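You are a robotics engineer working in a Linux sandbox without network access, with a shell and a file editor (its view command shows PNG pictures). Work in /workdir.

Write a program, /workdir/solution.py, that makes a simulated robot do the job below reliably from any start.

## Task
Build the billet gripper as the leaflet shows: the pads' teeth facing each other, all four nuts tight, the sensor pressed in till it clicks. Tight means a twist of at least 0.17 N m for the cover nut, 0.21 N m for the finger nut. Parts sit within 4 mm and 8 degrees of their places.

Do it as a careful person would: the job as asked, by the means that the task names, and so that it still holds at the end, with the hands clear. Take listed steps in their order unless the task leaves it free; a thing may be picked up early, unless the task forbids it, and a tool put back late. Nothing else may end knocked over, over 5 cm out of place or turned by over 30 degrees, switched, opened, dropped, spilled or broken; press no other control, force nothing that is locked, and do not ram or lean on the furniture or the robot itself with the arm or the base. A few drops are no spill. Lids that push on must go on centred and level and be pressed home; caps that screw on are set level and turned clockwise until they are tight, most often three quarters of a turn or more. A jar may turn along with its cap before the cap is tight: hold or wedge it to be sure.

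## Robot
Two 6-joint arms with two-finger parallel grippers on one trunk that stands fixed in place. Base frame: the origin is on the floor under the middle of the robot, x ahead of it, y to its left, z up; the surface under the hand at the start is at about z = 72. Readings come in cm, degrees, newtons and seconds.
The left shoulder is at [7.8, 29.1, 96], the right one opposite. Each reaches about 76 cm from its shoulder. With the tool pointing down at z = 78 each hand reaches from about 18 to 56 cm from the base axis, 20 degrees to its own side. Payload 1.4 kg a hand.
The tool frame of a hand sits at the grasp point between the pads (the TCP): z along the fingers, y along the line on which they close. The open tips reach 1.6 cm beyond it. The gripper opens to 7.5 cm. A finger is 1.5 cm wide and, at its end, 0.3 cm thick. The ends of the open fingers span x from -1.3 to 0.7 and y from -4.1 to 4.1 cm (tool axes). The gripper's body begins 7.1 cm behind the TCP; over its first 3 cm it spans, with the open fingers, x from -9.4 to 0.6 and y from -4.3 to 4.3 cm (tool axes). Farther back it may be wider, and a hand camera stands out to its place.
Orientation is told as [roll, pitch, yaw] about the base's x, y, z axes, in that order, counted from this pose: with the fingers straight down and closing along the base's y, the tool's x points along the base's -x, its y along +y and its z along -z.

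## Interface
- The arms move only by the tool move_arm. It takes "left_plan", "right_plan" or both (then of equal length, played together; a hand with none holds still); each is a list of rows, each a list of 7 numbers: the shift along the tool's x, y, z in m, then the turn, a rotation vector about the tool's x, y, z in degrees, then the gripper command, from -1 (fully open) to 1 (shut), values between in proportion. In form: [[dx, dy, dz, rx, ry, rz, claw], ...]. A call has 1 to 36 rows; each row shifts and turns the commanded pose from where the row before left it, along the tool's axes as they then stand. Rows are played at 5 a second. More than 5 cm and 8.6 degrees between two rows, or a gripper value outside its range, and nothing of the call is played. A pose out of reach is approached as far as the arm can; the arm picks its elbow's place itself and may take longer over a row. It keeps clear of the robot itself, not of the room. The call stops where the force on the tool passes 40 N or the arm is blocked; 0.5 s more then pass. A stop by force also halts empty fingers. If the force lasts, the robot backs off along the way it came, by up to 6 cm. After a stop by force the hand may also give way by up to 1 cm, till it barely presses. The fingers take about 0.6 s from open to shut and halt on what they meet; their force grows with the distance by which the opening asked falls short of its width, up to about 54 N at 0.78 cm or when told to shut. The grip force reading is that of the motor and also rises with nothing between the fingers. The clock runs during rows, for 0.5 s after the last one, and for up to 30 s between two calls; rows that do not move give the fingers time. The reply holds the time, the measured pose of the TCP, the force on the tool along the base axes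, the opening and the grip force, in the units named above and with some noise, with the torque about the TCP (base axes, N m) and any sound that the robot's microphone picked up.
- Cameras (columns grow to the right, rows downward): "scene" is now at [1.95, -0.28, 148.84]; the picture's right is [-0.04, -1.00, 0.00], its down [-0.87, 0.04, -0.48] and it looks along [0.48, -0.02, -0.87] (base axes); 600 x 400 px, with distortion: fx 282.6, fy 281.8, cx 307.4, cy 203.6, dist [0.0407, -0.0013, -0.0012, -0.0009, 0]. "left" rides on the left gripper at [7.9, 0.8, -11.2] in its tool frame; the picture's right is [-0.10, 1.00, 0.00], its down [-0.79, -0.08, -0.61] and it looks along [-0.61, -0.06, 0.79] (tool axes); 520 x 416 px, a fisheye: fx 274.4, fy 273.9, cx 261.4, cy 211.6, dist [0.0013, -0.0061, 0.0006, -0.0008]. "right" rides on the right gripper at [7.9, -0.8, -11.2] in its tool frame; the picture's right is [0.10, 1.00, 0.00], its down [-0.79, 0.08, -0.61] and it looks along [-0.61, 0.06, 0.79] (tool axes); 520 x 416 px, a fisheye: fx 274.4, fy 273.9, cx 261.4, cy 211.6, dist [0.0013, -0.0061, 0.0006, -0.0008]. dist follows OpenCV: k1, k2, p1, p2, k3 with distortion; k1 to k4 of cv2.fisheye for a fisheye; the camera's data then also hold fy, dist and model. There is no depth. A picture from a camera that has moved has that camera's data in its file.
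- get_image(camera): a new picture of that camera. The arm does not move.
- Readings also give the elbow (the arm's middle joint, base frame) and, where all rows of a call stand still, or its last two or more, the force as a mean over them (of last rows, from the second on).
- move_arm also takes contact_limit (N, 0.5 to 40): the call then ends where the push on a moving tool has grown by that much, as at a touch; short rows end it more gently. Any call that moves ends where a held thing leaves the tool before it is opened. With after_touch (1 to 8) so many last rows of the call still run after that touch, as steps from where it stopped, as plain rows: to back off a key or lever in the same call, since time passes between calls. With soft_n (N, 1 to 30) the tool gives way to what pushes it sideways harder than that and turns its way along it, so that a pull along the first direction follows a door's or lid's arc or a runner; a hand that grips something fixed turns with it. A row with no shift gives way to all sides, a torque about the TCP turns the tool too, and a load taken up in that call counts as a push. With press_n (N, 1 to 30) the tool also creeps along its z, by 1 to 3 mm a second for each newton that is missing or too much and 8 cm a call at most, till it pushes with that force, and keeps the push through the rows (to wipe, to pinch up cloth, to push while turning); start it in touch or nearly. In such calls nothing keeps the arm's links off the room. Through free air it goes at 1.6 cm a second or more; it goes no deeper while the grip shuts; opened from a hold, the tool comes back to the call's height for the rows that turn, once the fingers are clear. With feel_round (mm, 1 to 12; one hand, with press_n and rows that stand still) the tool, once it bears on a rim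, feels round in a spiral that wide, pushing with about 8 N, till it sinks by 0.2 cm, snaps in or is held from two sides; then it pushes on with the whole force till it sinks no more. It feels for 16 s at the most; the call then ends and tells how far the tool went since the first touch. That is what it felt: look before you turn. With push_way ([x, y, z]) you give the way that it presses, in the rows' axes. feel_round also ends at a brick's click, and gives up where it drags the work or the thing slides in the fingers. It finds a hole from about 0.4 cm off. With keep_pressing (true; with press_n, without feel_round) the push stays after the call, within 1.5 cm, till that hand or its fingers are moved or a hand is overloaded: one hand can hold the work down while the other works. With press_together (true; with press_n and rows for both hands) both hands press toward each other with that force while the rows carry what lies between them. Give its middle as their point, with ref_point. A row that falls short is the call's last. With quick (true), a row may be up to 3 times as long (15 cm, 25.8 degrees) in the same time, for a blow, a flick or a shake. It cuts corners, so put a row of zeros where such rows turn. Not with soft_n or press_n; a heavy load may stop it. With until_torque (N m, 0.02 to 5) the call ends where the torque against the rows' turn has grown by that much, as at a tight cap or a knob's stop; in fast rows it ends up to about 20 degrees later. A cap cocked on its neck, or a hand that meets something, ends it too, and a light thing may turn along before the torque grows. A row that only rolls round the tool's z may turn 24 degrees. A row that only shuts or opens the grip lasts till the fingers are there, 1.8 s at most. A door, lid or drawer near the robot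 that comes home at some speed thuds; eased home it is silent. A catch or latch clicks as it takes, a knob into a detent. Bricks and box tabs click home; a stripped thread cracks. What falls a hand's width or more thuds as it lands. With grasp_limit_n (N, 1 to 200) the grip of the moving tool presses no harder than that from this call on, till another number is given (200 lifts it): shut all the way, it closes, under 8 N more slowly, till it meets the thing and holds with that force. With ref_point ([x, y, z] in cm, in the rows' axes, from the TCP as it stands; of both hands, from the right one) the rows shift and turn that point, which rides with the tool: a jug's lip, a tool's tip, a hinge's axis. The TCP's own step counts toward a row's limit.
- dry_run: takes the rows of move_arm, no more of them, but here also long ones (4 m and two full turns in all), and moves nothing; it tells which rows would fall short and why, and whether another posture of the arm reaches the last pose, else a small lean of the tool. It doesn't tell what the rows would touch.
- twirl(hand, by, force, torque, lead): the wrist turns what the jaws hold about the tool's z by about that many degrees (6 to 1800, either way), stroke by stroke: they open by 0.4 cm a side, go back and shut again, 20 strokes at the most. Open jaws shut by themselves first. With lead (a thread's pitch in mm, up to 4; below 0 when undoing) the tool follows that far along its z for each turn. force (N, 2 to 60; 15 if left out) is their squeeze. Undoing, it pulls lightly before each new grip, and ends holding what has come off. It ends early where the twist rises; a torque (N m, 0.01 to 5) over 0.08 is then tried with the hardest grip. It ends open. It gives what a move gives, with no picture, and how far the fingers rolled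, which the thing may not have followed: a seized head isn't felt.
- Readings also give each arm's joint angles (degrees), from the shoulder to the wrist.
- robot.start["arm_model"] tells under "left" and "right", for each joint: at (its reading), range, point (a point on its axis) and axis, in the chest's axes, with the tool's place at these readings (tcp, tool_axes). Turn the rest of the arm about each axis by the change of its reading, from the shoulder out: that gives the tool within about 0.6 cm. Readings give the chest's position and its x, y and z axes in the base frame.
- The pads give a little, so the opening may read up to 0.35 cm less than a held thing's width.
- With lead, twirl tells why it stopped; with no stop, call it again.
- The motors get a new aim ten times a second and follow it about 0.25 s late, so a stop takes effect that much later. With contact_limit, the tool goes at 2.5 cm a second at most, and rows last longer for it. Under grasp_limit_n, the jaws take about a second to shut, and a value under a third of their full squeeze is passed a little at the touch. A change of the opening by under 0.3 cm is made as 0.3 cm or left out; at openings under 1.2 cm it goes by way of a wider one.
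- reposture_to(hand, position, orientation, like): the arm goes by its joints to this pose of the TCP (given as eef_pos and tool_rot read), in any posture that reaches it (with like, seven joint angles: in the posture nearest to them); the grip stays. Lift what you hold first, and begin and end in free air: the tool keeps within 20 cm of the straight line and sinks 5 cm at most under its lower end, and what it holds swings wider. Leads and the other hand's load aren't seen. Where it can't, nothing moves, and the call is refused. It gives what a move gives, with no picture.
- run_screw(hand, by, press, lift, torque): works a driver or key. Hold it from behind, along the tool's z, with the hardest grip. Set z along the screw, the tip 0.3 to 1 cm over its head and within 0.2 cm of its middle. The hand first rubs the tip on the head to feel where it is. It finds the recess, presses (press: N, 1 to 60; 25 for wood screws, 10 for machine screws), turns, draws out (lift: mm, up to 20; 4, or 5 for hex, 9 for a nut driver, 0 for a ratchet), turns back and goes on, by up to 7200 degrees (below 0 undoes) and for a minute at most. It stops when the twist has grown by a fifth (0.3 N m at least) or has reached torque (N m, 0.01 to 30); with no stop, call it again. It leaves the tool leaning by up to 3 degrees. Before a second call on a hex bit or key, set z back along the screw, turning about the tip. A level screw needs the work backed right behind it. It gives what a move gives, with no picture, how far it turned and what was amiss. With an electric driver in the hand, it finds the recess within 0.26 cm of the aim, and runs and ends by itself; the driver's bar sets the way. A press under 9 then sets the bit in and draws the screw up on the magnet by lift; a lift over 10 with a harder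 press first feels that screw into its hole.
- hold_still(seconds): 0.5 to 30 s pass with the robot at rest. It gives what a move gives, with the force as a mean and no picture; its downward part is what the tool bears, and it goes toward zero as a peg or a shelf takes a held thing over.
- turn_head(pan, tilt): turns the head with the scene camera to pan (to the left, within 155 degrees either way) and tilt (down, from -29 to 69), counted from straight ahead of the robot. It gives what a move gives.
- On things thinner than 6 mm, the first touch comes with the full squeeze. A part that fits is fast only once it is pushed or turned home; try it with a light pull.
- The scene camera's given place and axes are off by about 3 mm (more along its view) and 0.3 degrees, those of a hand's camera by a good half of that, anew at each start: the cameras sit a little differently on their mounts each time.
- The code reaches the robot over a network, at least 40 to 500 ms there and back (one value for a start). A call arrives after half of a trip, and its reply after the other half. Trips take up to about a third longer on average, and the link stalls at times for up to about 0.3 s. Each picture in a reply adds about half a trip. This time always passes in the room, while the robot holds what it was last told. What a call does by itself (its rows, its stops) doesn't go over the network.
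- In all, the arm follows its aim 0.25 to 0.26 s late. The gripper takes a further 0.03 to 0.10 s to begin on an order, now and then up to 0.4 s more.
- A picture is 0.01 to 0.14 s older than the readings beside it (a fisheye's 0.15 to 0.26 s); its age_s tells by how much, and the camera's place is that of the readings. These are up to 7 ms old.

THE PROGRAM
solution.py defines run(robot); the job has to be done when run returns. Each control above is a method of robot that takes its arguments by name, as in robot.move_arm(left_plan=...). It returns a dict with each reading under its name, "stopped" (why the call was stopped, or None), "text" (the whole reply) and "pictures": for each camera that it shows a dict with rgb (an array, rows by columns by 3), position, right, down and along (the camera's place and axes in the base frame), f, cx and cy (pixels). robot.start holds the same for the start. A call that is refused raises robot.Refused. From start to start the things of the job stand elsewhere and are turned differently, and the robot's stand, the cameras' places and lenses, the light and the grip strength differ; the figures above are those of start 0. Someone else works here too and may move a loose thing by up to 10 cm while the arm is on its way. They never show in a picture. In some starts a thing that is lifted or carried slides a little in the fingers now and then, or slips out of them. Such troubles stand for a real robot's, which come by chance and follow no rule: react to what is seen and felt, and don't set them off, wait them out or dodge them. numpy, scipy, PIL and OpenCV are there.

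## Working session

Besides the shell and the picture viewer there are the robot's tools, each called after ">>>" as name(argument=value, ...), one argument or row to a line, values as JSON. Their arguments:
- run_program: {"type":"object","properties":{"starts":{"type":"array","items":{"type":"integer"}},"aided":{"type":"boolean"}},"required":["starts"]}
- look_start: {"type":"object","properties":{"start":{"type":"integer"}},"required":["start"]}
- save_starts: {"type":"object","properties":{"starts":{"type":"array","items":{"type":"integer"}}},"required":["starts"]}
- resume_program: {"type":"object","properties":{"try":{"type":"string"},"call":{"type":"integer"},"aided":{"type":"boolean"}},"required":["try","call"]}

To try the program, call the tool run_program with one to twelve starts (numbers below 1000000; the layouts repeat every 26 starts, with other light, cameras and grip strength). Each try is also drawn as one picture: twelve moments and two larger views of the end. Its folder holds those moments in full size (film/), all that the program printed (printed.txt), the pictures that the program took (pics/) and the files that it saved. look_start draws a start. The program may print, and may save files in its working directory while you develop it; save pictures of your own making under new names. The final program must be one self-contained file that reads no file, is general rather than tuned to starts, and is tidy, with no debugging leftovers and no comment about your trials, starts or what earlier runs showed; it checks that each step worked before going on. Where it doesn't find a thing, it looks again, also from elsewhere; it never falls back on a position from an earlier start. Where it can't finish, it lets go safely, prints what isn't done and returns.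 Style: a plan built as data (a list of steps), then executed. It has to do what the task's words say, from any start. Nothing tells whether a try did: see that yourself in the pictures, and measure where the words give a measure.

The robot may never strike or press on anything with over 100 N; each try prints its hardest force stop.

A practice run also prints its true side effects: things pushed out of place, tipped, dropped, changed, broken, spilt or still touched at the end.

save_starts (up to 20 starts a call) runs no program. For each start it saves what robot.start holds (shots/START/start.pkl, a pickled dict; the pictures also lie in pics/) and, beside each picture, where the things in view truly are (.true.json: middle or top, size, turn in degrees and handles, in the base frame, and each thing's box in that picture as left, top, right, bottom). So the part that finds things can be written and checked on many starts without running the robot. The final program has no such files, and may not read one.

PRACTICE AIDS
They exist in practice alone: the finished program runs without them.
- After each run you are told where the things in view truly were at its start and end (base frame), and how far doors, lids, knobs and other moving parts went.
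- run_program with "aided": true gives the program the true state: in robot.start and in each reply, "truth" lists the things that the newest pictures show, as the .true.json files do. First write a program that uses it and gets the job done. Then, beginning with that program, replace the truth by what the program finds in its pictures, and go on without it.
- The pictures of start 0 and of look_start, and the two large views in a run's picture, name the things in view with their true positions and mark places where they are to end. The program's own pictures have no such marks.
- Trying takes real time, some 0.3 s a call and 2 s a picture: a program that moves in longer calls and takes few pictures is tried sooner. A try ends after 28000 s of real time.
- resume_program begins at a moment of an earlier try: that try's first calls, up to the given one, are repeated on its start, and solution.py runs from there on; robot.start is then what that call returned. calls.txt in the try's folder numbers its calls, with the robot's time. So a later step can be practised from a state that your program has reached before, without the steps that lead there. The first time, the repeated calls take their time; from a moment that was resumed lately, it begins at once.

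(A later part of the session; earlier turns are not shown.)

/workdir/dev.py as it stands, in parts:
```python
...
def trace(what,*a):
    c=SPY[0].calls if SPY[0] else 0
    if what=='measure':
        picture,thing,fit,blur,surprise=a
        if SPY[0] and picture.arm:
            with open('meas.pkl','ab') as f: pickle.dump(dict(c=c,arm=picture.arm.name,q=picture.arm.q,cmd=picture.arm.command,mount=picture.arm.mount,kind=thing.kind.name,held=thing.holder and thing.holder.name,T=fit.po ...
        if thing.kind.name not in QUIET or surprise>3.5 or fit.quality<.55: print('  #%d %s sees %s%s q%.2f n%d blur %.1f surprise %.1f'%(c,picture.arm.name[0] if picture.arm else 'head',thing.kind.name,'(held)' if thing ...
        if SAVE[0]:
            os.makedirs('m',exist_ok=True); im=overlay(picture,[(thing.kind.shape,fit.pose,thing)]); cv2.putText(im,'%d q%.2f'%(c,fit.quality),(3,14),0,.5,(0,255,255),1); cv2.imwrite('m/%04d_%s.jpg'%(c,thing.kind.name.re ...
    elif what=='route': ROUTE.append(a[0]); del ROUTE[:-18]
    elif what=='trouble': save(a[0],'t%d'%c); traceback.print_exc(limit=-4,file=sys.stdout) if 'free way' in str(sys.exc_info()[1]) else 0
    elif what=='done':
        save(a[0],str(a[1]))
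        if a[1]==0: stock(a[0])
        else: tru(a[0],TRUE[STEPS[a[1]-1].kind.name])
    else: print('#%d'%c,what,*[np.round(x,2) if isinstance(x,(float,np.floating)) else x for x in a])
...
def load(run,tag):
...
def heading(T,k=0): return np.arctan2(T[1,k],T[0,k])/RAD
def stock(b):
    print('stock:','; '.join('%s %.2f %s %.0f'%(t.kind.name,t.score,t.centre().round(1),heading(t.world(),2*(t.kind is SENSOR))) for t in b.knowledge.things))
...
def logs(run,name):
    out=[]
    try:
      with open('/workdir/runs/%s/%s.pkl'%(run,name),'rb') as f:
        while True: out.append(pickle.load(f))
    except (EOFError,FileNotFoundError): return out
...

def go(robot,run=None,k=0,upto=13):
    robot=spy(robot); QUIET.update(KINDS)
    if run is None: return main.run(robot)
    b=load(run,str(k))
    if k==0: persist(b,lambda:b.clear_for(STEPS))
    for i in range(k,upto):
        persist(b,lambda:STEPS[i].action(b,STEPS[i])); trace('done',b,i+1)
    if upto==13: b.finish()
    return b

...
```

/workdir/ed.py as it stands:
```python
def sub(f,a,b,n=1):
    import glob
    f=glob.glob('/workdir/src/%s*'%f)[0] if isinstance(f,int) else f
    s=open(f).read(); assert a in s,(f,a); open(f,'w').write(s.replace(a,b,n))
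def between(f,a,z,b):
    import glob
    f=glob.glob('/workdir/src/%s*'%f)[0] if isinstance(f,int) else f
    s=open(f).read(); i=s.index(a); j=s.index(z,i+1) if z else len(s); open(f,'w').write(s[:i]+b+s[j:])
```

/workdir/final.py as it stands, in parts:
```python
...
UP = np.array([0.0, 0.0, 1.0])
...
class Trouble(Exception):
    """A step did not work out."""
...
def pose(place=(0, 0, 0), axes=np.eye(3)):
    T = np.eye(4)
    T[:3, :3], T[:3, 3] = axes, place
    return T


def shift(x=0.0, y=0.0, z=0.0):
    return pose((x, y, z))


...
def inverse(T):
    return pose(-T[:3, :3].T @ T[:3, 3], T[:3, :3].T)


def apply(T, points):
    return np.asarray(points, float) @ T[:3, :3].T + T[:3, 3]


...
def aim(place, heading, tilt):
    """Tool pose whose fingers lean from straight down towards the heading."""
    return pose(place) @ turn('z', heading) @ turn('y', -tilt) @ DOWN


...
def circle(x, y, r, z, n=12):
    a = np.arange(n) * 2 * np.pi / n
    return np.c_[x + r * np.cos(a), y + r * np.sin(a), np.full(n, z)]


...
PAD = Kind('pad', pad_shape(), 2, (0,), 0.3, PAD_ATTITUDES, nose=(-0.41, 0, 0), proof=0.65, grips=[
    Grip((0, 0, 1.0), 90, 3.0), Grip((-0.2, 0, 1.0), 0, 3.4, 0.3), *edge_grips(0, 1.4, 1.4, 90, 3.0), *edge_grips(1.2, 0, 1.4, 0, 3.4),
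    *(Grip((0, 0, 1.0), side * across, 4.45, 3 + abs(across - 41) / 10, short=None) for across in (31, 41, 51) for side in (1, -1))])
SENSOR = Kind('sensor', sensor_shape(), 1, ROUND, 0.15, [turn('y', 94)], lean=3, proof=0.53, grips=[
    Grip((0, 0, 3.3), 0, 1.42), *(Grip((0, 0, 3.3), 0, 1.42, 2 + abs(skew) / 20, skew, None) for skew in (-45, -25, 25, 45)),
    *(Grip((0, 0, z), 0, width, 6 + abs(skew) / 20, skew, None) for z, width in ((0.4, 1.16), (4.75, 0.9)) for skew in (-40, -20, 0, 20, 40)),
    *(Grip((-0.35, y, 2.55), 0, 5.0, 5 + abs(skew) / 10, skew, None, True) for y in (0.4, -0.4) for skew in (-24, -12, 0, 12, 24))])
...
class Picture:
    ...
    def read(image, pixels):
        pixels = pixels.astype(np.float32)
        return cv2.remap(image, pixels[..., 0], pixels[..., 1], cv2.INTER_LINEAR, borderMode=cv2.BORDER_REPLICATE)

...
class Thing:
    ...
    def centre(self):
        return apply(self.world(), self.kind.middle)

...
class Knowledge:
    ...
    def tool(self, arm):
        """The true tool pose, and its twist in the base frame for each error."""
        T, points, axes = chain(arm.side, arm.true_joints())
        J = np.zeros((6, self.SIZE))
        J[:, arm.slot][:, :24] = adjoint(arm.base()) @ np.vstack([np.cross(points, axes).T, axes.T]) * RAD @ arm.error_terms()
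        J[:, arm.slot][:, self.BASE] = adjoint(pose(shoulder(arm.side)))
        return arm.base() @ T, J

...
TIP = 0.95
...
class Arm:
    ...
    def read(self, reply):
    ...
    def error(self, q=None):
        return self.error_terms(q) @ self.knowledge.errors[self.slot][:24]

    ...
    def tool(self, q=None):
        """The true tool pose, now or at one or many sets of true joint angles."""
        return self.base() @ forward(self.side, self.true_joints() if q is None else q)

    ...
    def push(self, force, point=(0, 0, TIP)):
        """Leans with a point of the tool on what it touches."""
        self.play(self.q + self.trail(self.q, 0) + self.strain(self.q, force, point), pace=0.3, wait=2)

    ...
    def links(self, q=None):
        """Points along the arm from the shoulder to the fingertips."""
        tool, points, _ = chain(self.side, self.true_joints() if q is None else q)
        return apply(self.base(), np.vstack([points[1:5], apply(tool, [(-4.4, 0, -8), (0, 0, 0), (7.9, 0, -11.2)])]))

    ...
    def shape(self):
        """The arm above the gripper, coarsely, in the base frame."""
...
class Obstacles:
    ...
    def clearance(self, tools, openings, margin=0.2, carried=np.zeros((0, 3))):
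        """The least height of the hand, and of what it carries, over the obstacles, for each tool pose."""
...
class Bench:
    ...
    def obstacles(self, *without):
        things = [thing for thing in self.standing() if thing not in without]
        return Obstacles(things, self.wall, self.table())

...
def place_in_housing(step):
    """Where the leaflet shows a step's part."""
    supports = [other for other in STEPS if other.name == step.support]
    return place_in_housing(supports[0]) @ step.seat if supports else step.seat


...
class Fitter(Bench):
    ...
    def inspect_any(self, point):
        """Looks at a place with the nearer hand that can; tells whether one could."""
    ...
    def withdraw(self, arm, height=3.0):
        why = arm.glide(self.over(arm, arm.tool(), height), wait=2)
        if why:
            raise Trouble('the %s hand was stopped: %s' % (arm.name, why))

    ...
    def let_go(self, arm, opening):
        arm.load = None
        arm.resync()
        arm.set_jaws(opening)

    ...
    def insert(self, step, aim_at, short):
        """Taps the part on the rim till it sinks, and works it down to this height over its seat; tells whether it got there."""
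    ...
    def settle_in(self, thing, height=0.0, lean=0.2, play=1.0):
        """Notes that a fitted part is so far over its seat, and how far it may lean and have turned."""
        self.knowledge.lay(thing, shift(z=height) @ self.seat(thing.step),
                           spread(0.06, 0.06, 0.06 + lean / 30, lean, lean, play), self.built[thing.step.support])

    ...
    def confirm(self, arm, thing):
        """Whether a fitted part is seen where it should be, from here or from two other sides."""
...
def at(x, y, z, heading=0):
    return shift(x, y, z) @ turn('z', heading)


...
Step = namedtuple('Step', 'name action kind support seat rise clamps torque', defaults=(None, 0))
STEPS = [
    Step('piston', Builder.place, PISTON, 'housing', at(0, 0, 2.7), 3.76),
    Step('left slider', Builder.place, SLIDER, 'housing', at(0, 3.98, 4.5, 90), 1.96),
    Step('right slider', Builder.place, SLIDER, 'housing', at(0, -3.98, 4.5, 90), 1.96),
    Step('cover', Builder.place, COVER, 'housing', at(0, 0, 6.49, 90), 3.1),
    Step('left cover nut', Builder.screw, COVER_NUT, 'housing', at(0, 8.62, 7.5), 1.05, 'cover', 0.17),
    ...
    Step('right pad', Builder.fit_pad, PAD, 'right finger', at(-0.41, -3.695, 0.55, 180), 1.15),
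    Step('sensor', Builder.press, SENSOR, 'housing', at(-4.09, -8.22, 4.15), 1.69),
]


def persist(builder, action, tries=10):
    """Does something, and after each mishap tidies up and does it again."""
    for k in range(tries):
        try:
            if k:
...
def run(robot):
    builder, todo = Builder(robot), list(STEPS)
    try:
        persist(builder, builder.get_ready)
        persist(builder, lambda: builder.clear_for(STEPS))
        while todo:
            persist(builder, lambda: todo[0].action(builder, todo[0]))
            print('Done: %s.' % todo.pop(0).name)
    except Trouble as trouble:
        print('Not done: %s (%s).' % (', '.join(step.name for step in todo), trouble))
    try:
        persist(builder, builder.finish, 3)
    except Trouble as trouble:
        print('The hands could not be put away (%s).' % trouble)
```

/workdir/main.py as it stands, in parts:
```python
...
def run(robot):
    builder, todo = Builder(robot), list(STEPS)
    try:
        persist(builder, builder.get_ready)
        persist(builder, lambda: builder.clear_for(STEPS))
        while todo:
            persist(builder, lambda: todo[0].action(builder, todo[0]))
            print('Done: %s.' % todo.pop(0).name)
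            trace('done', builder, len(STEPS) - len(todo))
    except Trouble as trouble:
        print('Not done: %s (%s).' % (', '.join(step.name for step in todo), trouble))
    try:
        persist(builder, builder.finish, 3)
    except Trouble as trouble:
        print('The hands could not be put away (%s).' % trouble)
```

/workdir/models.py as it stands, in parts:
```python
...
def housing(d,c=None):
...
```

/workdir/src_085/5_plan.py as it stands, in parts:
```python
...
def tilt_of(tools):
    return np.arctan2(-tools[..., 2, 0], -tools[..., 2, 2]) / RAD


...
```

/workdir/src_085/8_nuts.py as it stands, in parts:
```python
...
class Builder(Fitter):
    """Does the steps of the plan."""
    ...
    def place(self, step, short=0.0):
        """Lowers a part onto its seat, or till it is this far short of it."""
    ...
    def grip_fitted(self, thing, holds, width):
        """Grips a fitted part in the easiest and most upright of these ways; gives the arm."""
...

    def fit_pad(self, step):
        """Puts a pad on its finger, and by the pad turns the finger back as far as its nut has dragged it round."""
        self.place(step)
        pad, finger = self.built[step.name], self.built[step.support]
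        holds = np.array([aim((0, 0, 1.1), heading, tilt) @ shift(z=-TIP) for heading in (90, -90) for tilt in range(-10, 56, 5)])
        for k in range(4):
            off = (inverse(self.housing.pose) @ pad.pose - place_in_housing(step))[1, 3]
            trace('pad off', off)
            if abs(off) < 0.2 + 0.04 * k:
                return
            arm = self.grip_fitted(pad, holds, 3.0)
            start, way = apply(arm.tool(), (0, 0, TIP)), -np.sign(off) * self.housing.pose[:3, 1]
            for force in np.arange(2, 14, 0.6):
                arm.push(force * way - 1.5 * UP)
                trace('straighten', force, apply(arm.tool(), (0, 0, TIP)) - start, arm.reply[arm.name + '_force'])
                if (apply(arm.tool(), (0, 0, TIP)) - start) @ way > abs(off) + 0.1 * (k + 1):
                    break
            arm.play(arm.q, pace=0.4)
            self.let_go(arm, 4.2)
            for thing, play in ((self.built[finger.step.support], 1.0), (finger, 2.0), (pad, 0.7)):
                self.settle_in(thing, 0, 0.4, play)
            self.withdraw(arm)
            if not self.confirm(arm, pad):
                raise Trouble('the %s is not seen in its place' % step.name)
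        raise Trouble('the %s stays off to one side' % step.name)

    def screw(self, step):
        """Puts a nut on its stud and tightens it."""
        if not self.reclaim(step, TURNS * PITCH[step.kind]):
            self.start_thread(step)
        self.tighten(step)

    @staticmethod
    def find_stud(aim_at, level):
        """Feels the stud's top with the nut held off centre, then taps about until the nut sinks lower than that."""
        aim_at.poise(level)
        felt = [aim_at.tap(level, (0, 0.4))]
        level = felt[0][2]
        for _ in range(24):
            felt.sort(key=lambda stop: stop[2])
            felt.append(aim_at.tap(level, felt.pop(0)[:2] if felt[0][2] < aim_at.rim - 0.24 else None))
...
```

```bash
cd /workdir && awk '/Done: right finger nut/,0' runs/088_start171/log.txt | grep -v dry_run | cut -c1-170 | head -70
```

```text
Done: right finger nut.
== saved 10 at call 939 time 1810.8 real 926
   TRUE finger nut [50.8, 18.1, 81.9] 55.0 0
   TRUE finger nut [50.8, 10.1, 81.9] 159.0 0
#941 support True [ 0.01  0.22 -0.12] [0.12 0.12 0.1 ]
#943 carry pad left 3.46 relay Grip(point=(-0.2, 0, 1.0), across=0, width=3.4, cost=0.3, skew=0, short=0, endwise=False) 20.01 20.0
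#952 pick miss [ 0.11 -0.05  0.11 -0.86 -0.59 -0.1 ]
#953 closed 3.37 3.4
#965 carry pad left -0.45 final Grip(point=(0, 0, 1.0), across=90, width=3.0, cost=0, skew=0, short=0, endwise=False) 15.01 14.84
#971 pick miss [-0.01  0.03  0.07 -0.25  0.03 -0.12]
#972 closed 2.95 3.0
#974 hold 0.6 [50.12 47.32]
#975 hover [-0.41 -0.    2.34  0.18  0.68  0.01]
  #976 l sees finger q0.63 n74 blur 1.1 surprise 3.9
#976 watch [True] [-0.32  0.06  2.14  0.01  0.63  0.28]
#981 watch [True, True] [-0.41  0.04  2.21  0.2   0.68  0.39]
#981 hold 0.59 [49.95 47.15]
  #984 l sees finger q0.52 n72 blur 0.5 surprise 1.9
#985 watch [True, True] [-0.32  0.    1.56  0.4   0.58  0.12]
#987 poise [0.09 0.09]
#992 tap [0. 0.] [-0.07  0.02  0.18] [ 0.22 -0.05  0.14] [-0.07  0.05  0.41  0.54  0.62  0.14]
#993 down [-0.06 -0.07 -0.14  0.29  0.1   0.08]
#997 pad off 0.25
#997 grip fitted 0.08 left 10.0
#1005 straighten 2.0 [-0.01 -0.07  0.01] [-1.9, 1.7, 1.2]
#1006 straighten 2.6 [-0.01 -0.09  0.01] [-2.1, 2.7, 0.7]
#1007 straighten 3.2 [-0.01 -0.13  0.  ] [-0.6, 2.9, 1.9]
#1008 straighten 3.8 [-0.03 -0.22 -0.01] [1.0, 3.1, 1.9]
#1009 straighten 4.4 [-0.04 -0.24 -0.01] [-0.2, 4.4, 0.9]
#1010 straighten 5.0 [-0.03 -0.24  0.03] [-1.6, 4.8, 0.8]
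#1011 straighten 5.6 [-0.04 -0.25  0.03] [0.0, 4.2, 1.3]
#1012 straighten 6.2 [-0.04 -0.26  0.02] [1.5, 5.0, 2.6]
#1013 straighten 6.8 [-0.01 -0.3  -0.  ] [0.9, 6.9, 0.7]
#1014 straighten 7.4 [-0.01 -0.31 -0.  ] [-0.3, 6.2, 1.2]
#1015 straighten 8.0 [-0.04 -0.33  0.01] [-0.2, 7.4, 2.2]
#1016 straighten 8.6 [-0.04 -0.35  0.02] [-0.1, 8.2, 1.3]
#1021 pad off -0.1
Done: left pad.
== saved 11 at call 1021 time 1958.3 real 1011
   TRUE toothed pad [43.1, 17.4, 80.9] -92.0 1
   TRUE toothed pad [33.6, -7.7, 72.8] 27.0 0
#1023 support True [ 0.01  0.46 -0.08] [0.12 0.12 0.1 ]
#1025 carry pad left -0.61 final Grip(point=(0, 0, 1.0), across=90, width=3.0, cost=0, skew=0, short=0, endwise=False) 15.01 14.73
#1036 pick miss [-0.07 -0.    0.15  0.18  0.12 -0.04]
#1037 closed 2.94 3.0
#1039 hold 0.5 [43.84 41.16]
#1040 hover [-0.19  0.1   2.17  0.25  0.35 -0.09]
#1041 watch [True] [-0.17  0.05  2.15  0.26  0.62  0.03]
#1046 watch [True, True] [-0.14  0.1   2.11  0.23  0.9  -0.1 ]
#1046 hold 0.51 [44.65 41.96]
#1050 watch [True, True] [-0.08  0.06  1.79 -0.03  0.56 -0.02]
#1051 poise [0.08 0.09]
#1054 tap [0. 0.] [-0.01 -0.02 -0.08] [ 0.25 -0.13 -0.01] [-0.01 -0.    0.39  0.    1.06 -0.01]
#1055 down [-0.04  0.   -0.07 -0.17  0.37 -0.13]
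#1059 pad off 0.81
#1059 grip fitted 0.17 left 10.0
#1067 straighten 2.0 [-0.   -0.13  0.04] [-2.2, 2.9, 1.1]
#1068 straighten 2.6 [-0.01 -0.14  0.03] [-1.4, 1.8, 0.7]
#1069 straighten 3.2 [-0.02 -0.21  0.02] [-0.1, 2.4, 1.8]
#1070 straighten 3.8 [-0.01 -0.35  0.02] [-1.0, 4.0, 0.6]
#1071 straighten 4.4 [-0.03 -0.38 -0.  ] [-2.3, 5.2, 3.2]
#1072 straighten 5.0 [-0.05 -0.41  0.03] [0.2, 4.1, 0.8]
#1073 straighten 5.6 [-0.06 -0.43  0.04] [-2.0, 5.8, 1.2]
#1074 straighten 6.2 [-0.04 -0.43  0.04] [-2.0, 6.3, 0.5]
#1075 straighten 6.8 [-0.04 -0.45  0.05] [-2.2, 7.0, 0.5]
#1076 straighten 7.4 [-0.04 -0.48  0.03] [1.1, 6.0, 2.0]
#1077 straighten 8.0 [-0.04 -0.5   0.03] [0.1, 7.5, 0.8]
#1078 straighten 8.6 [-0.07 -0.52  0.03] [-0.2, 7.9, 1.5]
#1079 straighten 9.2 [-0.07 -0.54  0.03] [-0.2, 8.0, 1.2]
#1080 straighten 9.8 [-0.05 -0.57  0.04] [-1.3, 8.2, 1.6]
```

```bash
cd /workdir && for f in runs/08[0468]_*/log.txt; do echo "$(basename $(dirname $f)) $(grep 'pad off' $f | awk '{print $4}' | tr '\n' ' ')"; done | awk 'NF>3' | head -40; grep -h 'pad off' runs/08[0468]_*/log.txt | wc -l
```

```text
080_start117 0.1 0.46 -0.12 
080_start118 0.3 -0.03 0.03 
080_start119 0.21 -0.07 0.15 
080_start120 0.15 0.21 -0.08 
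080_start123 0.18 0.4 0.1 
080_start126 0.28 -0.1 0.16 
080_start127 -0.05 0.36 0.01 
084_start135 0.62 0.16 0.21 -0.07 
084_start136 0.17 0.58 0.07 
084_start138 0.36 -0.0 0.07 
086_start153 0.32 0.01 0.24 -0.05 
086_start158 0.04 0.69 0.17 
086_start161 0.09 0.22 -0.11 
086_start162 0.26 -0.04 0.69 0.22 
086_start164 0.23 -0.04 0.04 
088_start168 0.28 0.08 0.46 0.12 
088_start169 0.2 -0.09 0.28 -0.03 
088_start170 0.21 -0.06 0.19 
088_start171 0.25 -0.1 0.81 0.23 
088_start174 0.24 0.03 0.14 
122
```

```bash
cd /workdir && awk '/#1080 straighten/,0' runs/088_start171/log.txt | grep -v dry_run | cut -c1-170 | head -24; cat > t61.py <<'EOF'
from dev import *
import glob,re
for r in sorted(glob.glob('runs/08[0468]_*')):
    L=open(r+'/log.txt').read()
    if 'Done: right pad' not in L: continue
    offs=[float(x) for x in re.findall(r'pad off (\S+)',L)]
    b=load(r[5:],'12'); H=b.housing.pose
    out=[]
    for n in ('left pad','right pad'):
        s=[s for s in STEPS if s.name==n][0]; d=inverse(H@place_in_housing(s))@b.built[n].pose
        out.append('%5.2f %4.1f'%((inverse(H)@b.built[n].pose-place_in_housing(s))[1,3],heading(d)))
    T=re.findall(r'TRUE toothed pad \[(.*?)\] (\S+)',L)[-2:]
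    hh=round(heading(H)/45)*45
    ang=[(float(y)-hh-90+90)%180-90 for _,y in T]
    if max(map(abs,ang))>=3: print(r[5:],offs,out,ang,T)
EOF
python t61.py
```

```text
#1080 straighten 9.8 [-0.05 -0.57  0.04] [-1.3, 8.2, 1.6]
#1081 straighten 10.4 [-0.04 -0.6   0.04] [-2.0, 10.9, 1.9]
#1082 straighten 11.0 [-0.05 -0.67  0.05] [-0.9, 9.9, 1.8]
#1083 straighten 11.6 [-0.06 -0.7   0.06] [-1.1, 10.5, 2.1]
#1084 straighten 12.2 [-0.1  -0.67  0.09] [-1.2, 12.0, 1.4]
#1085 straighten 12.8 [-0.12 -0.68  0.09] [3.6, 10.8, 2.2]
#1086 straighten 13.4 [-0.1  -0.68  0.09] [-0.3, 12.2, 2.5]
#1091 pad off 0.23
Done: right pad.
== saved 12 at call 1091 time 2068.9 real 1073
   TRUE toothed pad [43.1, 17.4, 80.9] -92.0 1
   TRUE toothed pad [43.2, 10.6, 80.9] 86.0 1
#1093 carry sensor left 12.01 relay Grip(point=(0, 0, 3.3), across=0, width=1.42, cost=0, skew=0, short=0, endwise=False) 29.01 29.0
#1100 pick miss [ 0.1  -0.07  0.07 -0.2  -0.36 -0.09]
#1101 closed 1.25 1.42
#1114 carry sensor right 8.32 final Grip(point=(0, 0, 3.3), across=0, width=1.42, cost=0, skew=0, short=0, endwise=False) -34.0 59.99
   #1121 move_arm: ['the right forearm leant on something, up to 6 N']
   #1122 reposture_to: ['the right forearm leant on something, up to 6 N']
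Trouble: the right hand does not get down to its place.
== saved t1122 at call 1122 time 2156.8 real 1183
#1130 carry sensor right 9.76 final Grip(point=(0, 0, 3.3), across=0, width=1.42, cost=0, skew=0, short=0, endwise=False) -24.0 69.99
#1136 pick miss [-0.06 -0.05 -0.01 -0.51 -0.34  0.41]
#1137 closed 1.27 1.42
#1139 hold 1.63 [40.38 43.33]
084_start135 [0.62, 0.16, 0.21, -0.07] [' 0.16 -3.3', '-0.07 -1.5'] [-4.0, -2.0] [('48.1, 17.7, 80.9', '-94.0'), ('48.1, 10.3, 80.9', '88.0')]
086_start158 [0.04, 0.69, 0.17] [' 0.04 -1.7', ' 0.17 -2.9'] [-2.0, -3.0] [('43.2, 12.6, 80.9', '-92.0'), ('43.2, 5.6, 80.9', '87.0')]
086_start162 [0.26, -0.04, 0.69, 0.22] ['-0.04 -1.0', ' 0.22 -2.4'] [-3.0, -1.0] [('43.1, 5.6, 80.9', '87.0'), ('43.2, 12.5, 80.9', '-91.0')]
088_start168 [0.28, 0.08, 0.46, 0.12] [' 0.08 -2.1', ' 0.12 -2.8'] [-3.0, -3.0] [('43.1, 12.6, 80.9', '-93.0'), ('43.2, 5.5, 80.9', '87.0')]
088_start171 [0.25, -0.1, 0.81, 0.23] ['-0.10 -1.0', ' 0.23 -3.2'] [-2.0, -4.0] [('43.1, 17.4, 80.9', '-92.0'), ('43.2, 10.6, 80.9', '86.0')]
```

```bash
cd /workdir && grep -H "leant" runs/07[2-9]_*/log.txt runs/08*/log.txt | cut -c1-150 | awk -F: '!s[$1]++' | head -20; cat > t62.py <<'EOF'
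from dev import *
r='088_start171'
b=load(r,'t1122'); stock(b)
for p in logs(r,'play'):
    if 1114<=p['c']<=1124:
        a=b.arms[0] if p['arm']=='left' else b.arms[1]; q=p['q1']+a.error(p['q1'])
        print(p['c'],p['arm'],p['n'],'q1',p['q1'].round(1),'lag',(p['c1']-p['q1']).round(1),'tcp',a.tool(q)[:3,3].round(1),p['force'],p['opening'])
a=b.arms[1]; print(a.links().round(1)); print(a.tool().round(2))
print('clear',b.obstacles().clearance(a.tool()[None],a.opening,0.0))
EOF
python t62.py; grep -n "^def posture_cost" -A12 src/5_plan*.py; grep -n "^HAND\|^HULL\|^def hand_points" -A8 src/*.py | cut -c1-190 | head -50
```

```text
runs/084_start129/log.txt:   #1172 move_arm: ['the right forearm leant on something, up to 4 N']
runs/088_start171/log.txt:   #1121 move_arm: ['the right forearm leant on something, up to 6 N']
stock: housing 1.00 [50.9 13.9 76.1] 0; cover 0.88 [50.9 13.9 78.9] 90; pad 0.88 [43.1 17.3 80.7] -91; pad 0.88 [43.2 10.5 80.7] 87; finger nut 0.87 [50.9 10.  81.7] 90; piston 0.84 [50.9 13.9 78. ] 0; cover nut 0.73 [50.9 22.5 80.1] 0; cover nut 0.88 [50.9  5.3 80.1] 0; finger 0.79 [46.9 17.8 80.2] -90; finger 0.83 [46.9 10.  80.2] -92; finger nut 0.88 [50.9 18.  81.6] 89; slider 0.77 [50.9 17.8 79.2] 90; slider 0.81 [50.9  9.8 79.2] 90; sensor 0.78 [37.4 -7.8 72.6] 101
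1115 right 3 q1 [ 51.9  69.4  59.9  75.4 115.2 -43. ] lag [ 0.2  0.7  0.7 -0.8  0.4 -0.4] tcp [37.  -6.8 75.8] [0.4, -0.3, 1.1] 4.5
1117 right 1 q1 [ 51.9  69.4  60.3  74.5 114.9 -43.9] lag [ 0.2  0.6  0.4 -0.8 -0.5 -0.3] tcp [37.  -6.7 75.5] [-1.5, -1.3, 1.5] 3.0
1118 right 1 q1 [ 52.1  69.8  60.2  73.9 115.5 -44.1] lag [ 0.5  0.3  0.4 -0.3  0.4 -0.1] tcp [37.2 -6.6 75.2] [2.0, 1.2, -0.2] 3.0
1119 right 1 q1 [ 52.2  69.8  59.7  75.  114.9 -44.2] lag [ 0.4  0.2 -0.9  0.8 -0.4  0. ] tcp [36.9 -6.5 75.4] [0.5, -1.0, 0.1] 3.0
1121 right 3 q1 [ 52.2  71.4  58.1  74.1 115.7 -43.6] lag [ 0.1  2.2 -0.1 -1.1  0.4  0.7] tcp [37.4 -6.2 74.7] [-6.3, -7.2, 3.7] 3.0
[[  7.1 -28.8  95.8]
 [ 22.5  -9.1 104.1]
 [ 36.7   8.7  93.1]
 [ 34.9   6.4  86.3]
 [ 35.9   1.8  79.1]
 [ 37.5  -6.2  74.8]
 [ 37.4  -6.6  88.5]]
[[ 0.15 -0.98  0.11 37.48]
 [-0.82 -0.19 -0.54 -6.17]
 [ 0.55 -0.01 -0.84 74.81]
 [ 0.    0.    0.    1.  ]]
clear [1.44]
88:def posture_cost(arm, tools, lift, stretch=2.0, ahead=0.0):
89-    """How awkward these tool poses are for an arm; infinite where they, or the poses above them, are out of reach.
90-    Close to the body, the pose above may lie so far ahead."""
91-    q = arm.joints_at(shift(z=lift) @ tools)
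92-    left = np.minimum(arm.room_at(tools), np.max([arm.room_at(shift(x, 0, lift) @ tools) for x in {0, ahead}], 0))
93-    cost = ((tilt_of(tools) - 15) / 35) ** 2 + stretch * ramp(q[..., 2], 70, 25) ** 2 + ((q[..., 4] - 90) / 45) ** 2 \
94-        + (q[..., 5] / 130) ** 2 + 2 * ramp(q[..., 3], 74, 86) ** 2 + 2 * ramp(left, 10, 2) ** 2
95-    return np.where(left > 2, cost, np.inf)
96-
97-
98-def site_costs(kind, sites, arm, options, obstacles, lift, seating=False):
99-    """For each pose of the thing and each grasp: the cost, the best equivalent pose's turn, and the jaws' opening."""
100-    loose = len(sites) == 1 and not seating
src/1_geo.py:155:HULL = np.array([(x, k * y, z) for k in (1, -1) for x, y, z in (
src/1_geo.py-156-    (0.7, 4.1, 1.6), (-0.5, 4.1, 1.6), (-4, 4.7, -1.5), (0.7, 4.7, -2), (0.7, 6.2, -5.5), (-4, 6.2, -5.5), (-9, 6.2, -6.3),
src/1_geo.py-157-    (0.7, 2.4, -9.5), (-9.4, 2.4, -9.5), (-4.4, 3.6, -15), (-8, 0, -15), (-0.8, 0, -15), (4, 1, -11.5),
src/1_geo.py-158-    (8.8, 1.5, -10.3), (10, 1.5, -12.1), (8.4, 1.5, -13.6))])
src/1_geo.py-159-
src/1_geo.py-160-
src/1_geo.py-161-def from_body(tools):
src/1_geo.py-162-    """The distance of a hand from the robot's shelf and shoulders, for one or many tool poses."""
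src/1_geo.py-163-    x, y, z = np.moveaxis(tools[..., :3, :3] @ HULL.T + tools[..., :3, 3:], -2, 0)
--
src/5_plan.py:4:def hand_points():
src/5_plan.py-5-    """Points on the hand as x, y, z and the side of the finger that carries them; those near the tips first."""
src/5_plan.py-6-    tips, rest = [], []
src/5_plan.py-7-    for a, b in zip(FINGER_OUTLINE, FINGER_OUTLINE[1:]):
src/5_plan.py-8-        near = min(a[1], b[1]) >= -3
src/5_plan.py-9-        for x, z, thick in np.linspace(a, b, 2 + int(np.hypot(*(b - a)[:2]) / (0.4 if near else 1.2)))[1:]:
src/5_plan.py-10-            (tips if near else rest).extend((x, side * y, z, side) for side in (1, -1) for y in (0, thick))
src/5_plan.py-11-    rest += [(-9.4, side * y, -5.2, side) for side in (1, -1) for y in (0, 1.2, 2.45)]
src/5_plan.py-12-    rest += [(x, y, -6.3, 0) for x in np.linspace(-9.4, 0.7, 7) for y in np.linspace(-5.2, 5.2, 7)]
--
src/5_plan.py:20:HAND, TIP_POINTS = hand_points()
src/5_plan.py-21-SHELF = Shape()
src/5_plan.py-22-SHELF.solid('dark', square(-15, 14.9, -42.8, 42.8, 79), square(-15, 14.9, -42.8, 42.8, 85))
src/5_plan.py-23-
src/5_plan.py-24-
src/5_plan.py-25-class Obstacles:
src/5_plan.py-26-    """A height map of what stands on the table."""
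src/5_plan.py-27-
src/5_plan.py-28-    CELL = 0.2
```

```bash
cd /workdir && sed -n 12,19p src/5_plan.py; grep -n -B3 -A3 "leant" runs/084_start129/log.txt | cut -c1-200 | head -14; cat > t62.py <<'EOF'
from dev import *
for r,tag,c in (('088_start171','t1122',1121),('084_start129','12',1172)):
    b=load(r,tag); p=[p for p in logs(r,'play') if p['c']==c and p['arm']=='right']
    if not p: print('none'); continue
    p=p[0]; a=b.arms[1]; q=p['q1']+a.error(p['q1']); T=a.tool(q); L=a.links(q)
    print(r,p['q1'].round(0),'lag',(p['c1']-p['q1']).round(1),p['force'],'tilt',tilt_of(T).round(0)); print(L.round(1).tolist())
    for n,t in b.built.items():
        P=apply(t.pose,t.kind.shape.points); seg=np.linspace(L[[1,2,3]],L[[2,3,4]],12).reshape(-1,3)
        d=np.linalg.norm(P[:,None]-seg,axis=2); i,j=np.unravel_index(d.argmin(),d.shape)
        if d.min()<11: print('  ',n,d.min().round(1),'seg',j%3,j//3,'in tool',apply(inverse(T),P[i]).round(1))
    for w in b.wall: print('  wall',np.round(w,0).tolist()[:8])
EOF
python t62.py
```

```text
    rest += [(x, y, -6.3, 0) for x in np.linspace(-9.4, 0.7, 7) for y in np.linspace(-5.2, 5.2, 7)]
    rest += [(x, y, -9.5, 0) for x in (-9.4, -4.4, 0.7) for y in (-5.2, 0, 5.2)]
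    rest += [(x, y, z, 0) for z in (-12, -15, -18, -21) for x, y, _ in circle(-4.4, 0, 3.6, 0, 8)]
    rest += [(x, y, z, 0) for x, z in ((8.8, -10.5), (7, -11.9), (10.1, -12.3), (8.4, -13.6)) for y in (-1.7, 0, 1.7)]
    rest += [(x, 0, -11.6, 0) for x in (1.5, 3, 4.5, 6)]
    return np.array(tips + rest), len(tips)


511-#1162 carry pad right 7.17 relay Grip(point=(0, 0, 1.0), across=90, width=3.0, cost=0, skew=0, short=0, endwise=False) -30.0 -30.0
512-#1168 pick miss [-0.02  0.07  0.02  0.28  0.1  -0.06]
513-#1169 closed 2.94 3.0
514:   #1172 move_arm: ['the right forearm leant on something, up to 4 N']
515:   #1174 move_arm: ['the right forearm leant on something, up to 14 N']
516:   #1175 move_arm: ['the right forearm leant on something, up to 11 N']
517:   #1176 reposture_to: ['the right forearm leant on something, up to 4 N']
518-#1180 carry pad right 0.2 final Grip(point=(0, 0, 1.0), across=90, width=3.0, cost=0, skew=0, short=0, endwise=False) 10.0 10.1
519-#1188 pick miss [-0.06 -0.08 -0.07 -0.64  0.56  0.11]
520-#1189 closed 2.94 3.0
088_start171 [ 52.  71.  58.  74. 116. -44.] lag [ 0.1  2.2 -0.1 -1.1  0.4  0.7] [-6.3, -7.2, 3.7] tilt -33.0
[[7.1, -28.8, 95.8], [22.5, -9.0, 104.1], [36.6, 8.7, 93.0], [34.9, 6.4, 86.2], [35.8, 1.7, 79.0], [37.4, -6.2, 74.7], [37.4, -6.6, 88.4]]
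   housing 10.4 seg 2 11 in tool [ -6.  -10.2  -7.1]
   right finger 8.3 seg 2 6 in tool [ -9.2  -6.8 -12. ]
   right pad 7.9 seg 2 4 in tool [ -8.3  -6.9 -13.3]
  wall [[105.0, 45.0, 74.0], [104.0, 50.0, 74.0], [104.0, 50.0, 74.0], [104.0, 51.0, 74.0], [104.0, 51.0, 74.0], [102.0, 52.0, 74.0], [88.0, 52.0, 74.0], [86.0, 51.0, 74.0]]
  wall [[106.0, 45.0, 76.0], [105.0, 49.0, 76.0], [105.0, 50.0, 76.0], [105.0, 51.0, 76.0], [104.0, 51.0, 76.0], [103.0, 52.0, 76.0], [89.0, 52.0, 76.0], [87.0, 51.0, 76.0]]
  wall [[106.0, 45.0, 78.0], [106.0, 49.0, 78.0], [106.0, 50.0, 78.0], [105.0, 51.0, 78.0], [105.0, 51.0, 78.0], [104.0, 52.0, 78.0], [90.0, 52.0, 78.0], [88.0, 51.0, 78.0]]
  wall [[107.0, 45.0, 80.0], [107.0, 49.0, 80.0], [106.0, 50.0, 80.0], [106.0, 51.0, 80.0], [106.0, 51.0, 80.0], [105.0, 52.0, 80.0], [90.0, 52.0, 80.0], [89.0, 51.0, 80.0]]
  wall [[108.0, 45.0, 82.0], [107.0, 49.0, 82.0], [107.0, 50.0, 82.0], [107.0, 51.0, 82.0], [107.0, 51.0, 82.0], [106.0, 52.0, 82.0], [91.0, 52.0, 82.0], [90.0, 51.0, 82.0]]
  wall [[109.0, 45.0, 84.0], [108.0, 49.0, 84.0], [108.0, 50.0, 84.0], [108.0, 51.0, 84.0], [107.0, 51.0, 84.0], [106.0, 52.0, 84.0], [92.0, 52.0, 84.0], [90.0, 51.0, 84.0]]
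  wall [[110.0, 45.0, 86.0], [109.0, 49.0, 86.0], [109.0, 50.0, 86.0], [109.0, 51.0, 86.0], [108.0, 51.0, 86.0], [107.0, 52.0, 86.0], [93.0, 52.0, 86.0], [91.0, 51.0, 86.0]]
  wall [[110.0, 45.0, 88.0], [110.0, 49.0, 88.0], [110.0, 50.0, 88.0], [109.0, 51.0, 88.0], [109.0, 51.0, 88.0], [108.0, 52.0, 88.0], [94.0, 52.0, 88.0], [92.0, 51.0, 88.0]]
  wall [[111.0, 45.0, 90.0], [111.0, 49.0, 90.0], [110.0, 50.0, 90.0], [110.0, 51.0, 90.0], [110.0, 51.0, 90.0], [109.0, 52.0, 90.0], [94.0, 52.0, 90.0], [93.0, 51.0, 90.0]]
  wall [[112.0, 45.0, 92.0], [111.0, 49.0, 92.0], [111.0, 50.0, 92.0], [111.0, 51.0, 92.0], [111.0, 51.0, 92.0], [110.0, 52.0, 92.0], [95.0, 52.0, 92.0], [94.0, 51.0, 92.0]]
  wall [[113.0, 45.0, 94.0], [112.0, 49.0, 94.0], [112.0, 50.0, 94.0], [112.0, 51.0, 94.0], [111.0, 51.0, 94.0], [110.0, 52.0, 94.0], [96.0, 52.0, 94.0], [94.0, 51.0, 94.0]]
  wall [[114.0, 45.0, 96.0], [113.0, 49.0, 96.0], [113.0, 50.0, 96.0], [113.0, 51.0, 96.0], [112.0, 51.0, 96.0], [111.0, 52.0, 96.0], [97.0, 52.0, 96.0], [95.0, 51.0, 96.0]]
  wall [[114.0, 45.0, 98.0], [114.0, 49.0, 98.0], [114.0, 50.0, 98.0], [113.0, 51.0, 98.0], [113.0, 51.0, 98.0], [112.0, 52.0, 98.0], [98.0, 52.0, 98.0], [96.0, 51.0, 98.0]]
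  wall [[115.0, 45.0, 100.0], [115.0, 49.0, 100.0], [114.0, 50.0, 100.0], [114.0, 51.0, 100.0], [114.0, 51.0, 100.0], [113.0, 52.0, 100.0], [98.0, 52.0, 100.0], [97.0, 51.0, 100.0]]
084_start129 [-8. 61. 74. 75. 87.  3.] lag [ 0.1  1.4 -0.7  0.7 -0.5  0.4] [-3.4, -0.6, 1.0] tilt -29.0
[[8.1, -30.0, 95.9], [30.8, -32.9, 109.0], [52.1, -35.5, 95.6], [48.5, -35.0, 89.1], [44.4, -34.3, 81.6], [36.8, -33.0, 76.7], [35.3, -32.8, 90.3]]
  wall [[105.0, -17.0, 74.0], [102.0, -16.0, 74.0], [85.0, -10.0, 74.0], [80.0, -8.0, 74.0], [78.0, -8.0, 74.0], [78.0, -9.0, 74.0], [50.0, -35.0, 74.0], [50.0, -36.0, 74.0]]
  wall [[105.0, -18.0, 76.0], [103.0, -17.0, 76.0], [85.0, -10.0, 76.0], [81.0, -9.0, 76.0], [79.0, -9.0, 76.0], [78.0, -9.0, 76.0], [51.0, -36.0, 76.0], [50.0, -36.0, 76.0]]
  wall [[106.0, -18.0, 78.0], [103.0, -17.0, 78.0], [86.0, -11.0, 78.0], [81.0, -9.0, 78.0], [80.0, -9.0, 78.0], [79.0, -10.0, 78.0], [51.0, -36.0, 78.0], [51.0, -37.0, 78.0]]
  wall [[106.0, -19.0, 80.0], [104.0, -18.0, 80.0], [86.0, -11.0, 80.0], [82.0, -10.0, 80.0], [80.0, -10.0, 80.0], [79.0, -10.0, 80.0], [52.0, -37.0, 80.0], [51.0, -37.0, 80.0]]
  wall [[107.0, -20.0, 82.0], [105.0, -18.0, 82.0], [87.0, -12.0, 82.0], [82.0, -11.0, 82.0], [81.0, -11.0, 82.0], [80.0, -11.0, 82.0], [53.0, -37.0, 82.0], [52.0, -38.0, 82.0]]
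  wall [[108.0, -20.0, 84.0], [105.0, -19.0, 84.0], [88.0, -13.0, 84.0], [83.0, -11.0, 84.0], [81.0, -11.0, 84.0], [80.0, -12.0, 84.0], [53.0, -38.0, 84.0], [53.0, -38.0, 84.0]]
  wall [[108.0, -21.0, 86.0], [106.0, -19.0, 86.0], [88.0, -13.0, 86.0], [83.0, -12.0, 86.0], [82.0, -12.0, 86.0], [81.0, -12.0, 86.0], [54.0, -38.0, 86.0], [53.0, -39.0, 86.0]]
  wall [[109.0, -21.0, 88.0], [106.0, -20.0, 88.0], [89.0, -14.0, 88.0], [84.0, -12.0, 88.0], [82.0, -12.0, 88.0], [81.0, -13.0, 88.0], [54.0, -39.0, 88.0], [54.0, -39.0, 88.0]]
  wall [[109.0, -22.0, 90.0], [107.0, -21.0, 90.0], [89.0, -14.0, 90.0], [85.0, -13.0, 90.0], [83.0, -13.0, 90.0], [82.0, -13.0, 90.0], [55.0, -40.0, 90.0], [54.0, -40.0, 90.0]]
  wall [[110.0, -22.0, 92.0], [107.0, -21.0, 92.0], [90.0, -15.0, 92.0], [85.0, -13.0, 92.0], [84.0, -13.0, 92.0], [83.0, -14.0, 92.0], [55.0, -40.0, 92.0], [55.0, -41.0, 92.0]]
  wall [[110.0, -23.0, 94.0], [108.0, -22.0, 94.0], [90.0, -15.0, 94.0], [86.0, -14.0, 94.0], [84.0, -14.0, 94.0], [83.0, -14.0, 94.0], [56.0, -41.0, 94.0], [55.0, -41.0, 94.0]]
  wall [[111.0, -23.0, 96.0], [108.0, -22.0, 96.0], [91.0, -16.0, 96.0], [86.0, -14.0, 96.0], [85.0, -14.0, 96.0], [84.0, -15.0, 96.0], [56.0, -41.0, 96.0], [56.0, -42.0, 96.0]]
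  wall [[112.0, -24.0, 98.0], [109.0, -23.0, 98.0], [92.0, -17.0, 98.0], [87.0, -15.0, 98.0], [85.0, -15.0, 98.0], [84.0, -16.0, 98.0], [57.0, -42.0, 98.0], [57.0, -42.0, 98.0]]
  wall [[112.0, -25.0, 100.0], [110.0, -23.0, 100.0], [92.0, -17.0, 100.0], [87.0, -16.0, 100.0], [86.0, -16.0, 100.0], [85.0, -16.0, 100.0], [58.0, -42.0, 100.0], [57.0, -43.0, 100.0]]
```

```bash
cd /workdir && cat > e1.py <<'EOF'
from ed import *
sub(5,"""    rest += [(x, y, z, 0) for x, z in ((8.8, -10.5),""","""    rest += [(x, y, z, 0) for z in (-13.5, -19) for x, y, _ in circle(-4.4, 0, 7.2, 0, 20) if x < -6]
    rest += [(x, y, z, 0) for x, z in ((8.8, -10.5),""")
between(8,"    def fit_pad(self, step):","    def screw(self, step):",'''    def fit_pad(self, step):
        self.place(step)
        self.straighten(step, 0.2)

    def check_pad(self, step):
        """Measures a pad once more, in case the later work has pushed it aside."""
        picture = self.inspect_any(self.built[step.name].centre())
        if not picture:
            raise Trouble('the %s cannot be looked at' % step.name)
        self.measure_pad(step, picture.arm)
        self.straighten(step, 0.26)

    def measure_pad(self, step, arm):
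        """Finds a fitted pad anew, with the finger and the slider under it."""
        pad, finger = self.built[step.name], self.built[step.support]
        for thing, play in ((self.built[finger.step.support], 1.0), (finger, 2.0), (pad, 0.7)):
            self.settle_in(thing, 0, 0.4, play)
        if not self.confirm(arm, pad):
            raise Trouble('the %s is not seen in its place' % step.name)

    def straighten(self, step, within):
        """By its pad, turns a finger back if it has been dragged round so that the pad is farther off than this."""
        pad = self.built[step.name]
        holds = np.array([aim((0, 0, 1.1), heading, tilt) @ shift(z=-TIP) for heading in (90, -90) for tilt in range(-10, 56, 5)])
        for k in range(4):
            off = (inverse(self.housing.pose) @ pad.pose - place_in_housing(step))[1, 3]
            trace('pad off', off)
            if abs(off) < max(within, 0.2 + 0.04 * k):
                return
            arm = self.grip_fitted(pad, holds, 3.0)
            start, way = apply(arm.tool(), (0, 0, TIP)), -np.sign(off) * self.housing.pose[:3, 1]
            for force in np.arange(2, 14, 0.6):
                arm.push(force * way - 1.5 * UP)
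                trace('straighten', force, apply(arm.tool(), (0, 0, TIP)) - start, arm.reply[arm.name + '_force'])
                if (apply(arm.tool(), (0, 0, TIP)) - start) @ way > abs(off) + 0.1 * (k + 1):
                    break
            arm.play(arm.q, pace=0.4)
            self.let_go(arm, 4.2)
            self.withdraw(arm)
            self.measure_pad(step, arm)
        raise Trouble('the %s stays off to one side' % step.name)

''')
sub(9,"""    Step('sensor', Builder.press, SENSOR, 'housing', at(-4.09, -8.22, 4.15), 1.69),
]
""","""    Step('sensor', Builder.press, SENSOR, 'housing', at(-4.09, -8.22, 4.15), 1.69),
]
CHECKS = [step._replace(action=Builder.check_pad) for step in STEPS if step.kind is PAD]


def title(step):
    return ('check of the ' if step.action is Builder.check_pad else '') + step.name
""")
sub(9,"list(STEPS)","STEPS + CHECKS")
sub(9,"print('Done: %s.' % todo.pop(0).name)","print('Done: %s.' % title(todo.pop(0)))")
sub(9,"', '.join(step.name for step in todo)","', '.join(map(title, todo))")
sub(9,"len(STEPS) - len(todo))","len(STEPS + CHECKS) - len(todo))")
EOF
cat ed.py | head -20; python e1.py && sh build.sh && sed -i 's/tru(a\[0\],TRUE\[STEPS\[a\[1\]-1\].kind.name\])/tru(a[0],TRUE[(STEPS+CHECKS)[a[1]-1].kind.name])/; s/def go(robot,run=None,k=0,upto=13)/def go(robot,run=None,k=0,upto=15)/; s/persist(b,lambda:STEPS\[i\].action(b,STEPS\[i\])); trace/persist(b,lambda:(STEPS+CHECKS)[i].action(b,(STEPS+CHECKS)[i])); trace/; s/if upto==13: b.finish/if upto==15: b.finish/' dev.py && grep -n "def fit_pad" -B3 -A3 src/8_nuts.py; grep -n "def screw" -B4 -A2 src/8_nuts.py; grep "saved 13\|saved 12" runs/088_start171/log.txt
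cat > solution.py <<'EOF'
import sys; sys.path.insert(0,"/workdir")
from dev import *
def run(robot): go(robot,'088_start171',13)
EOF
```

```text
def sub(f,a,b,n=1):
    import glob
    f=glob.glob('/workdir/src/%s*'%f)[0] if isinstance(f,int) else f
    s=open(f).read(); assert a in s,(f,a); open(f,'w').write(s.replace(a,b,n))
def between(f,a,z,b):
    import glob
    f=glob.glob('/workdir/src/%s*'%f)[0] if isinstance(f,int) else f
    s=open(f).read(); i=s.index(a); j=s.index(z,i+1) if z else len(s); open(f,'w').write(s[:i]+b+s[j:])
96-        if not -0.45 < arm.opening - width < 0.25:
97-            raise Trouble('the jaws miss the %s' % thing.step.name)
98-
99:    def fit_pad(self, step):
100-        self.place(step)
101-        self.straighten(step, 0.2)
102-
137-            self.withdraw(arm)
138-            self.measure_pad(step, arm)
139-        raise Trouble('the %s stays off to one side' % step.name)
140-
141:    def screw(self, step):
142-        """Puts a nut on its stud and tightens it."""
143-        if not self.reclaim(step, TURNS * PITCH[step.kind]):
== saved 12 at call 1091 time 2068.9 real 1073
== saved 13 at call 1183 time 2278.3 real 1260
```

>>> resume_program(
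  try="088_start171",
  call=1183,
  aided=true,
)

```text
start 171: the program ran to its end; ended at 2341 s after 37 calls; force stops 0; side effects: none; picture: runs/089_start171/film.png
truly, at the start (base frame, cm): wedge piston middle [31.2, 31.7, 75.4], turned -16.0 degrees; cover plate middle [35.9, 50.2, 72.5], turned 168.0 degrees; jaw slider middle [74.9, -5.6, 74.8], turned -64.0 degrees; gripper finger middle [33.2, 12.2, 72.8], turned -52.0 degrees; toothed pad middle [54.1, 31.7, 72.8], turned 121.0 degrees; jaw slider middle [56.6, -4.8, 74.8], turned 82.0 degrees; gripper finger middle [52.7, 45.3, 72.8], turned -179.0 degrees; toothed pad middle [33.6, -7.7, 72.8], turned 27.0 degrees; cover nut middle [47.0, -13.7, 72.7], turned -18.0 degrees; finger nut middle [58.4, 8.2, 72.7], turned 38.0 degrees; cover nut middle [63.1, 14.0, 72.7], turned 20.0 degrees; finger nut middle [30.1, -24.1, 72.7], turned 115.0 degrees; jaw sensor middle [48.9, -4.4, 72.8], turned -100.0 degrees; short billet middle [39.8, -42.5, 73.6], turned -87.0 degrees; short billet middle [39.8, -51.0, 73.6], turned -94.0 degrees; short billet middle [52.8, -42.5, 73.6], turned 88.0 degrees
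truly, at the end (base frame, cm): cover plate middle [50.8, 14.1, 79.1], turned 90.0 degrees; jaw slider middle [50.8, 9.9, 79.4], turned -89.0 degrees; gripper finger middle [46.8, 17.9, 80.4], turned -90.0 degrees; toothed pad middle [43.1, 17.4, 80.9], turned -92.0 degrees; gripper finger middle [46.8, 10.1, 80.4], turned -92.0 degrees; toothed pad middle [43.2, 10.6, 80.9], turned 85.0 degrees; cover nut middle [50.8, 22.6, 80.3], turned 21.0 degrees; finger nut middle [50.7, 17.9, 81.9], turned 57.0 degrees; cover nut middle [50.8, 5.4, 80.3], turned 39.0 degrees; finger nut middle [50.7, 9.9, 81.9], turned 161.0 degrees; jaw sensor middle [46.7, 5.8, 78.8], turned 101.0 degrees; short billet middle [39.8, -51.0, 73.6], turned -94.0 degrees; short billet middle [39.8, -42.5, 73.6], turned -87.0 degrees; short billet middle [52.8, -51.0, 73.6], turned -92.0 degrees; short billet middle [52.8, -42.5, 73.6], turned 88.0 degrees
#1186 pad off -0.11
== saved 14 at call 1186 time 2282.1 real 735
   TRUE toothed pad [43.1, 17.4, 80.9] -92.0 1
   TRUE toothed pad [43.2, 10.8, 80.9] 84.0 1
  #1189 l sees pad q0.78 n76 blur 4.9 surprise 3.7
#1189 pad off 0.38
#1189 grip fitted 0.11 left 10.0
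#1194 straighten 2.0 [-0.02 -0.05  0.  ] [0.8, 0.9, 1.8]
#1195 straighten 2.6 [-0.06 -0.12 -0.02] [-2.5, 3.8, 0.3]
#1196 straighten 3.2 [-0.05 -0.12 -0.02] [-2.2, 4.3, 1.8]
#1197 straighten 3.8 [-0.06 -0.14  0.02] [-1.6, 5.6, 0.7]
#1198 straighten 4.4 [-0.06 -0.14  0.02] [-1.2, 4.9, 1.0]
#1199 straighten 5.0 [-0.08 -0.15  0.01] [0.5, 4.5, 2.2]
#1200 straighten 5.6 [-0.1  -0.15 -0.  ] [2.8, 4.8, 2.6]
#1201 straighten 6.2 [-0.1  -0.17 -0.  ] [-2.2, 7.2, 0.9]
#1202 straighten 6.8 [-0.1  -0.18 -0.01] [0.2, 7.0, 2.8]
#1203 straighten 7.4 [-0.08 -0.18 -0.01] [-0.8, 7.1, 1.5]
#1204 straighten 8.0 [-0.08 -0.18 -0.01] [-0.8, 8.9, 2.2]
#1205 straighten 8.6 [-0.09 -0.19 -0.01] [-0.9, 8.8, 1.9]
#1206 straighten 9.2 [-0.11 -0.2   0.  ] [2.6, 8.0, 1.6]
#1207 straighten 9.8 [-0.11 -0.21  0.01] [-0.9, 9.7, 1.9]
#1208 straighten 10.4 [-0.11 -0.22  0.01] [-2.1, 10.9, 2.3]
#1209 straighten 11.0 [-0.1  -0.21  0.01] [-3.9, 11.5, 1.1]
#1210 straighten 11.6 [-0.11 -0.23  0.02] [-2.4, 12.9, 1.4]
#1211 straighten 12.2 [-0.12 -0.21  0.02] [1.2, 11.2, 2.5]
#1212 straighten 12.8 [-0.14 -0.24  0.03] [-0.3, 12.7, 1.5]
#1213 straighten 13.4 [-0.14 -0.26  0.03] [-1.8, 13.3, 2.4]
  #1218 l sees pad q0.78 n101 blur 6.2 surprise 3.6
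#1218 pad off 0.25
== saved 15 at call 1218 time 2334.7 real 762
   TRUE toothed pad [43.1, 17.4, 80.9] -92.0 1
   TRUE toothed pad [43.2, 10.6, 80.9] 85.0 1
```

```bash
cd /workdir && cp final_085.py solution.py
```

```text
(no output)
```

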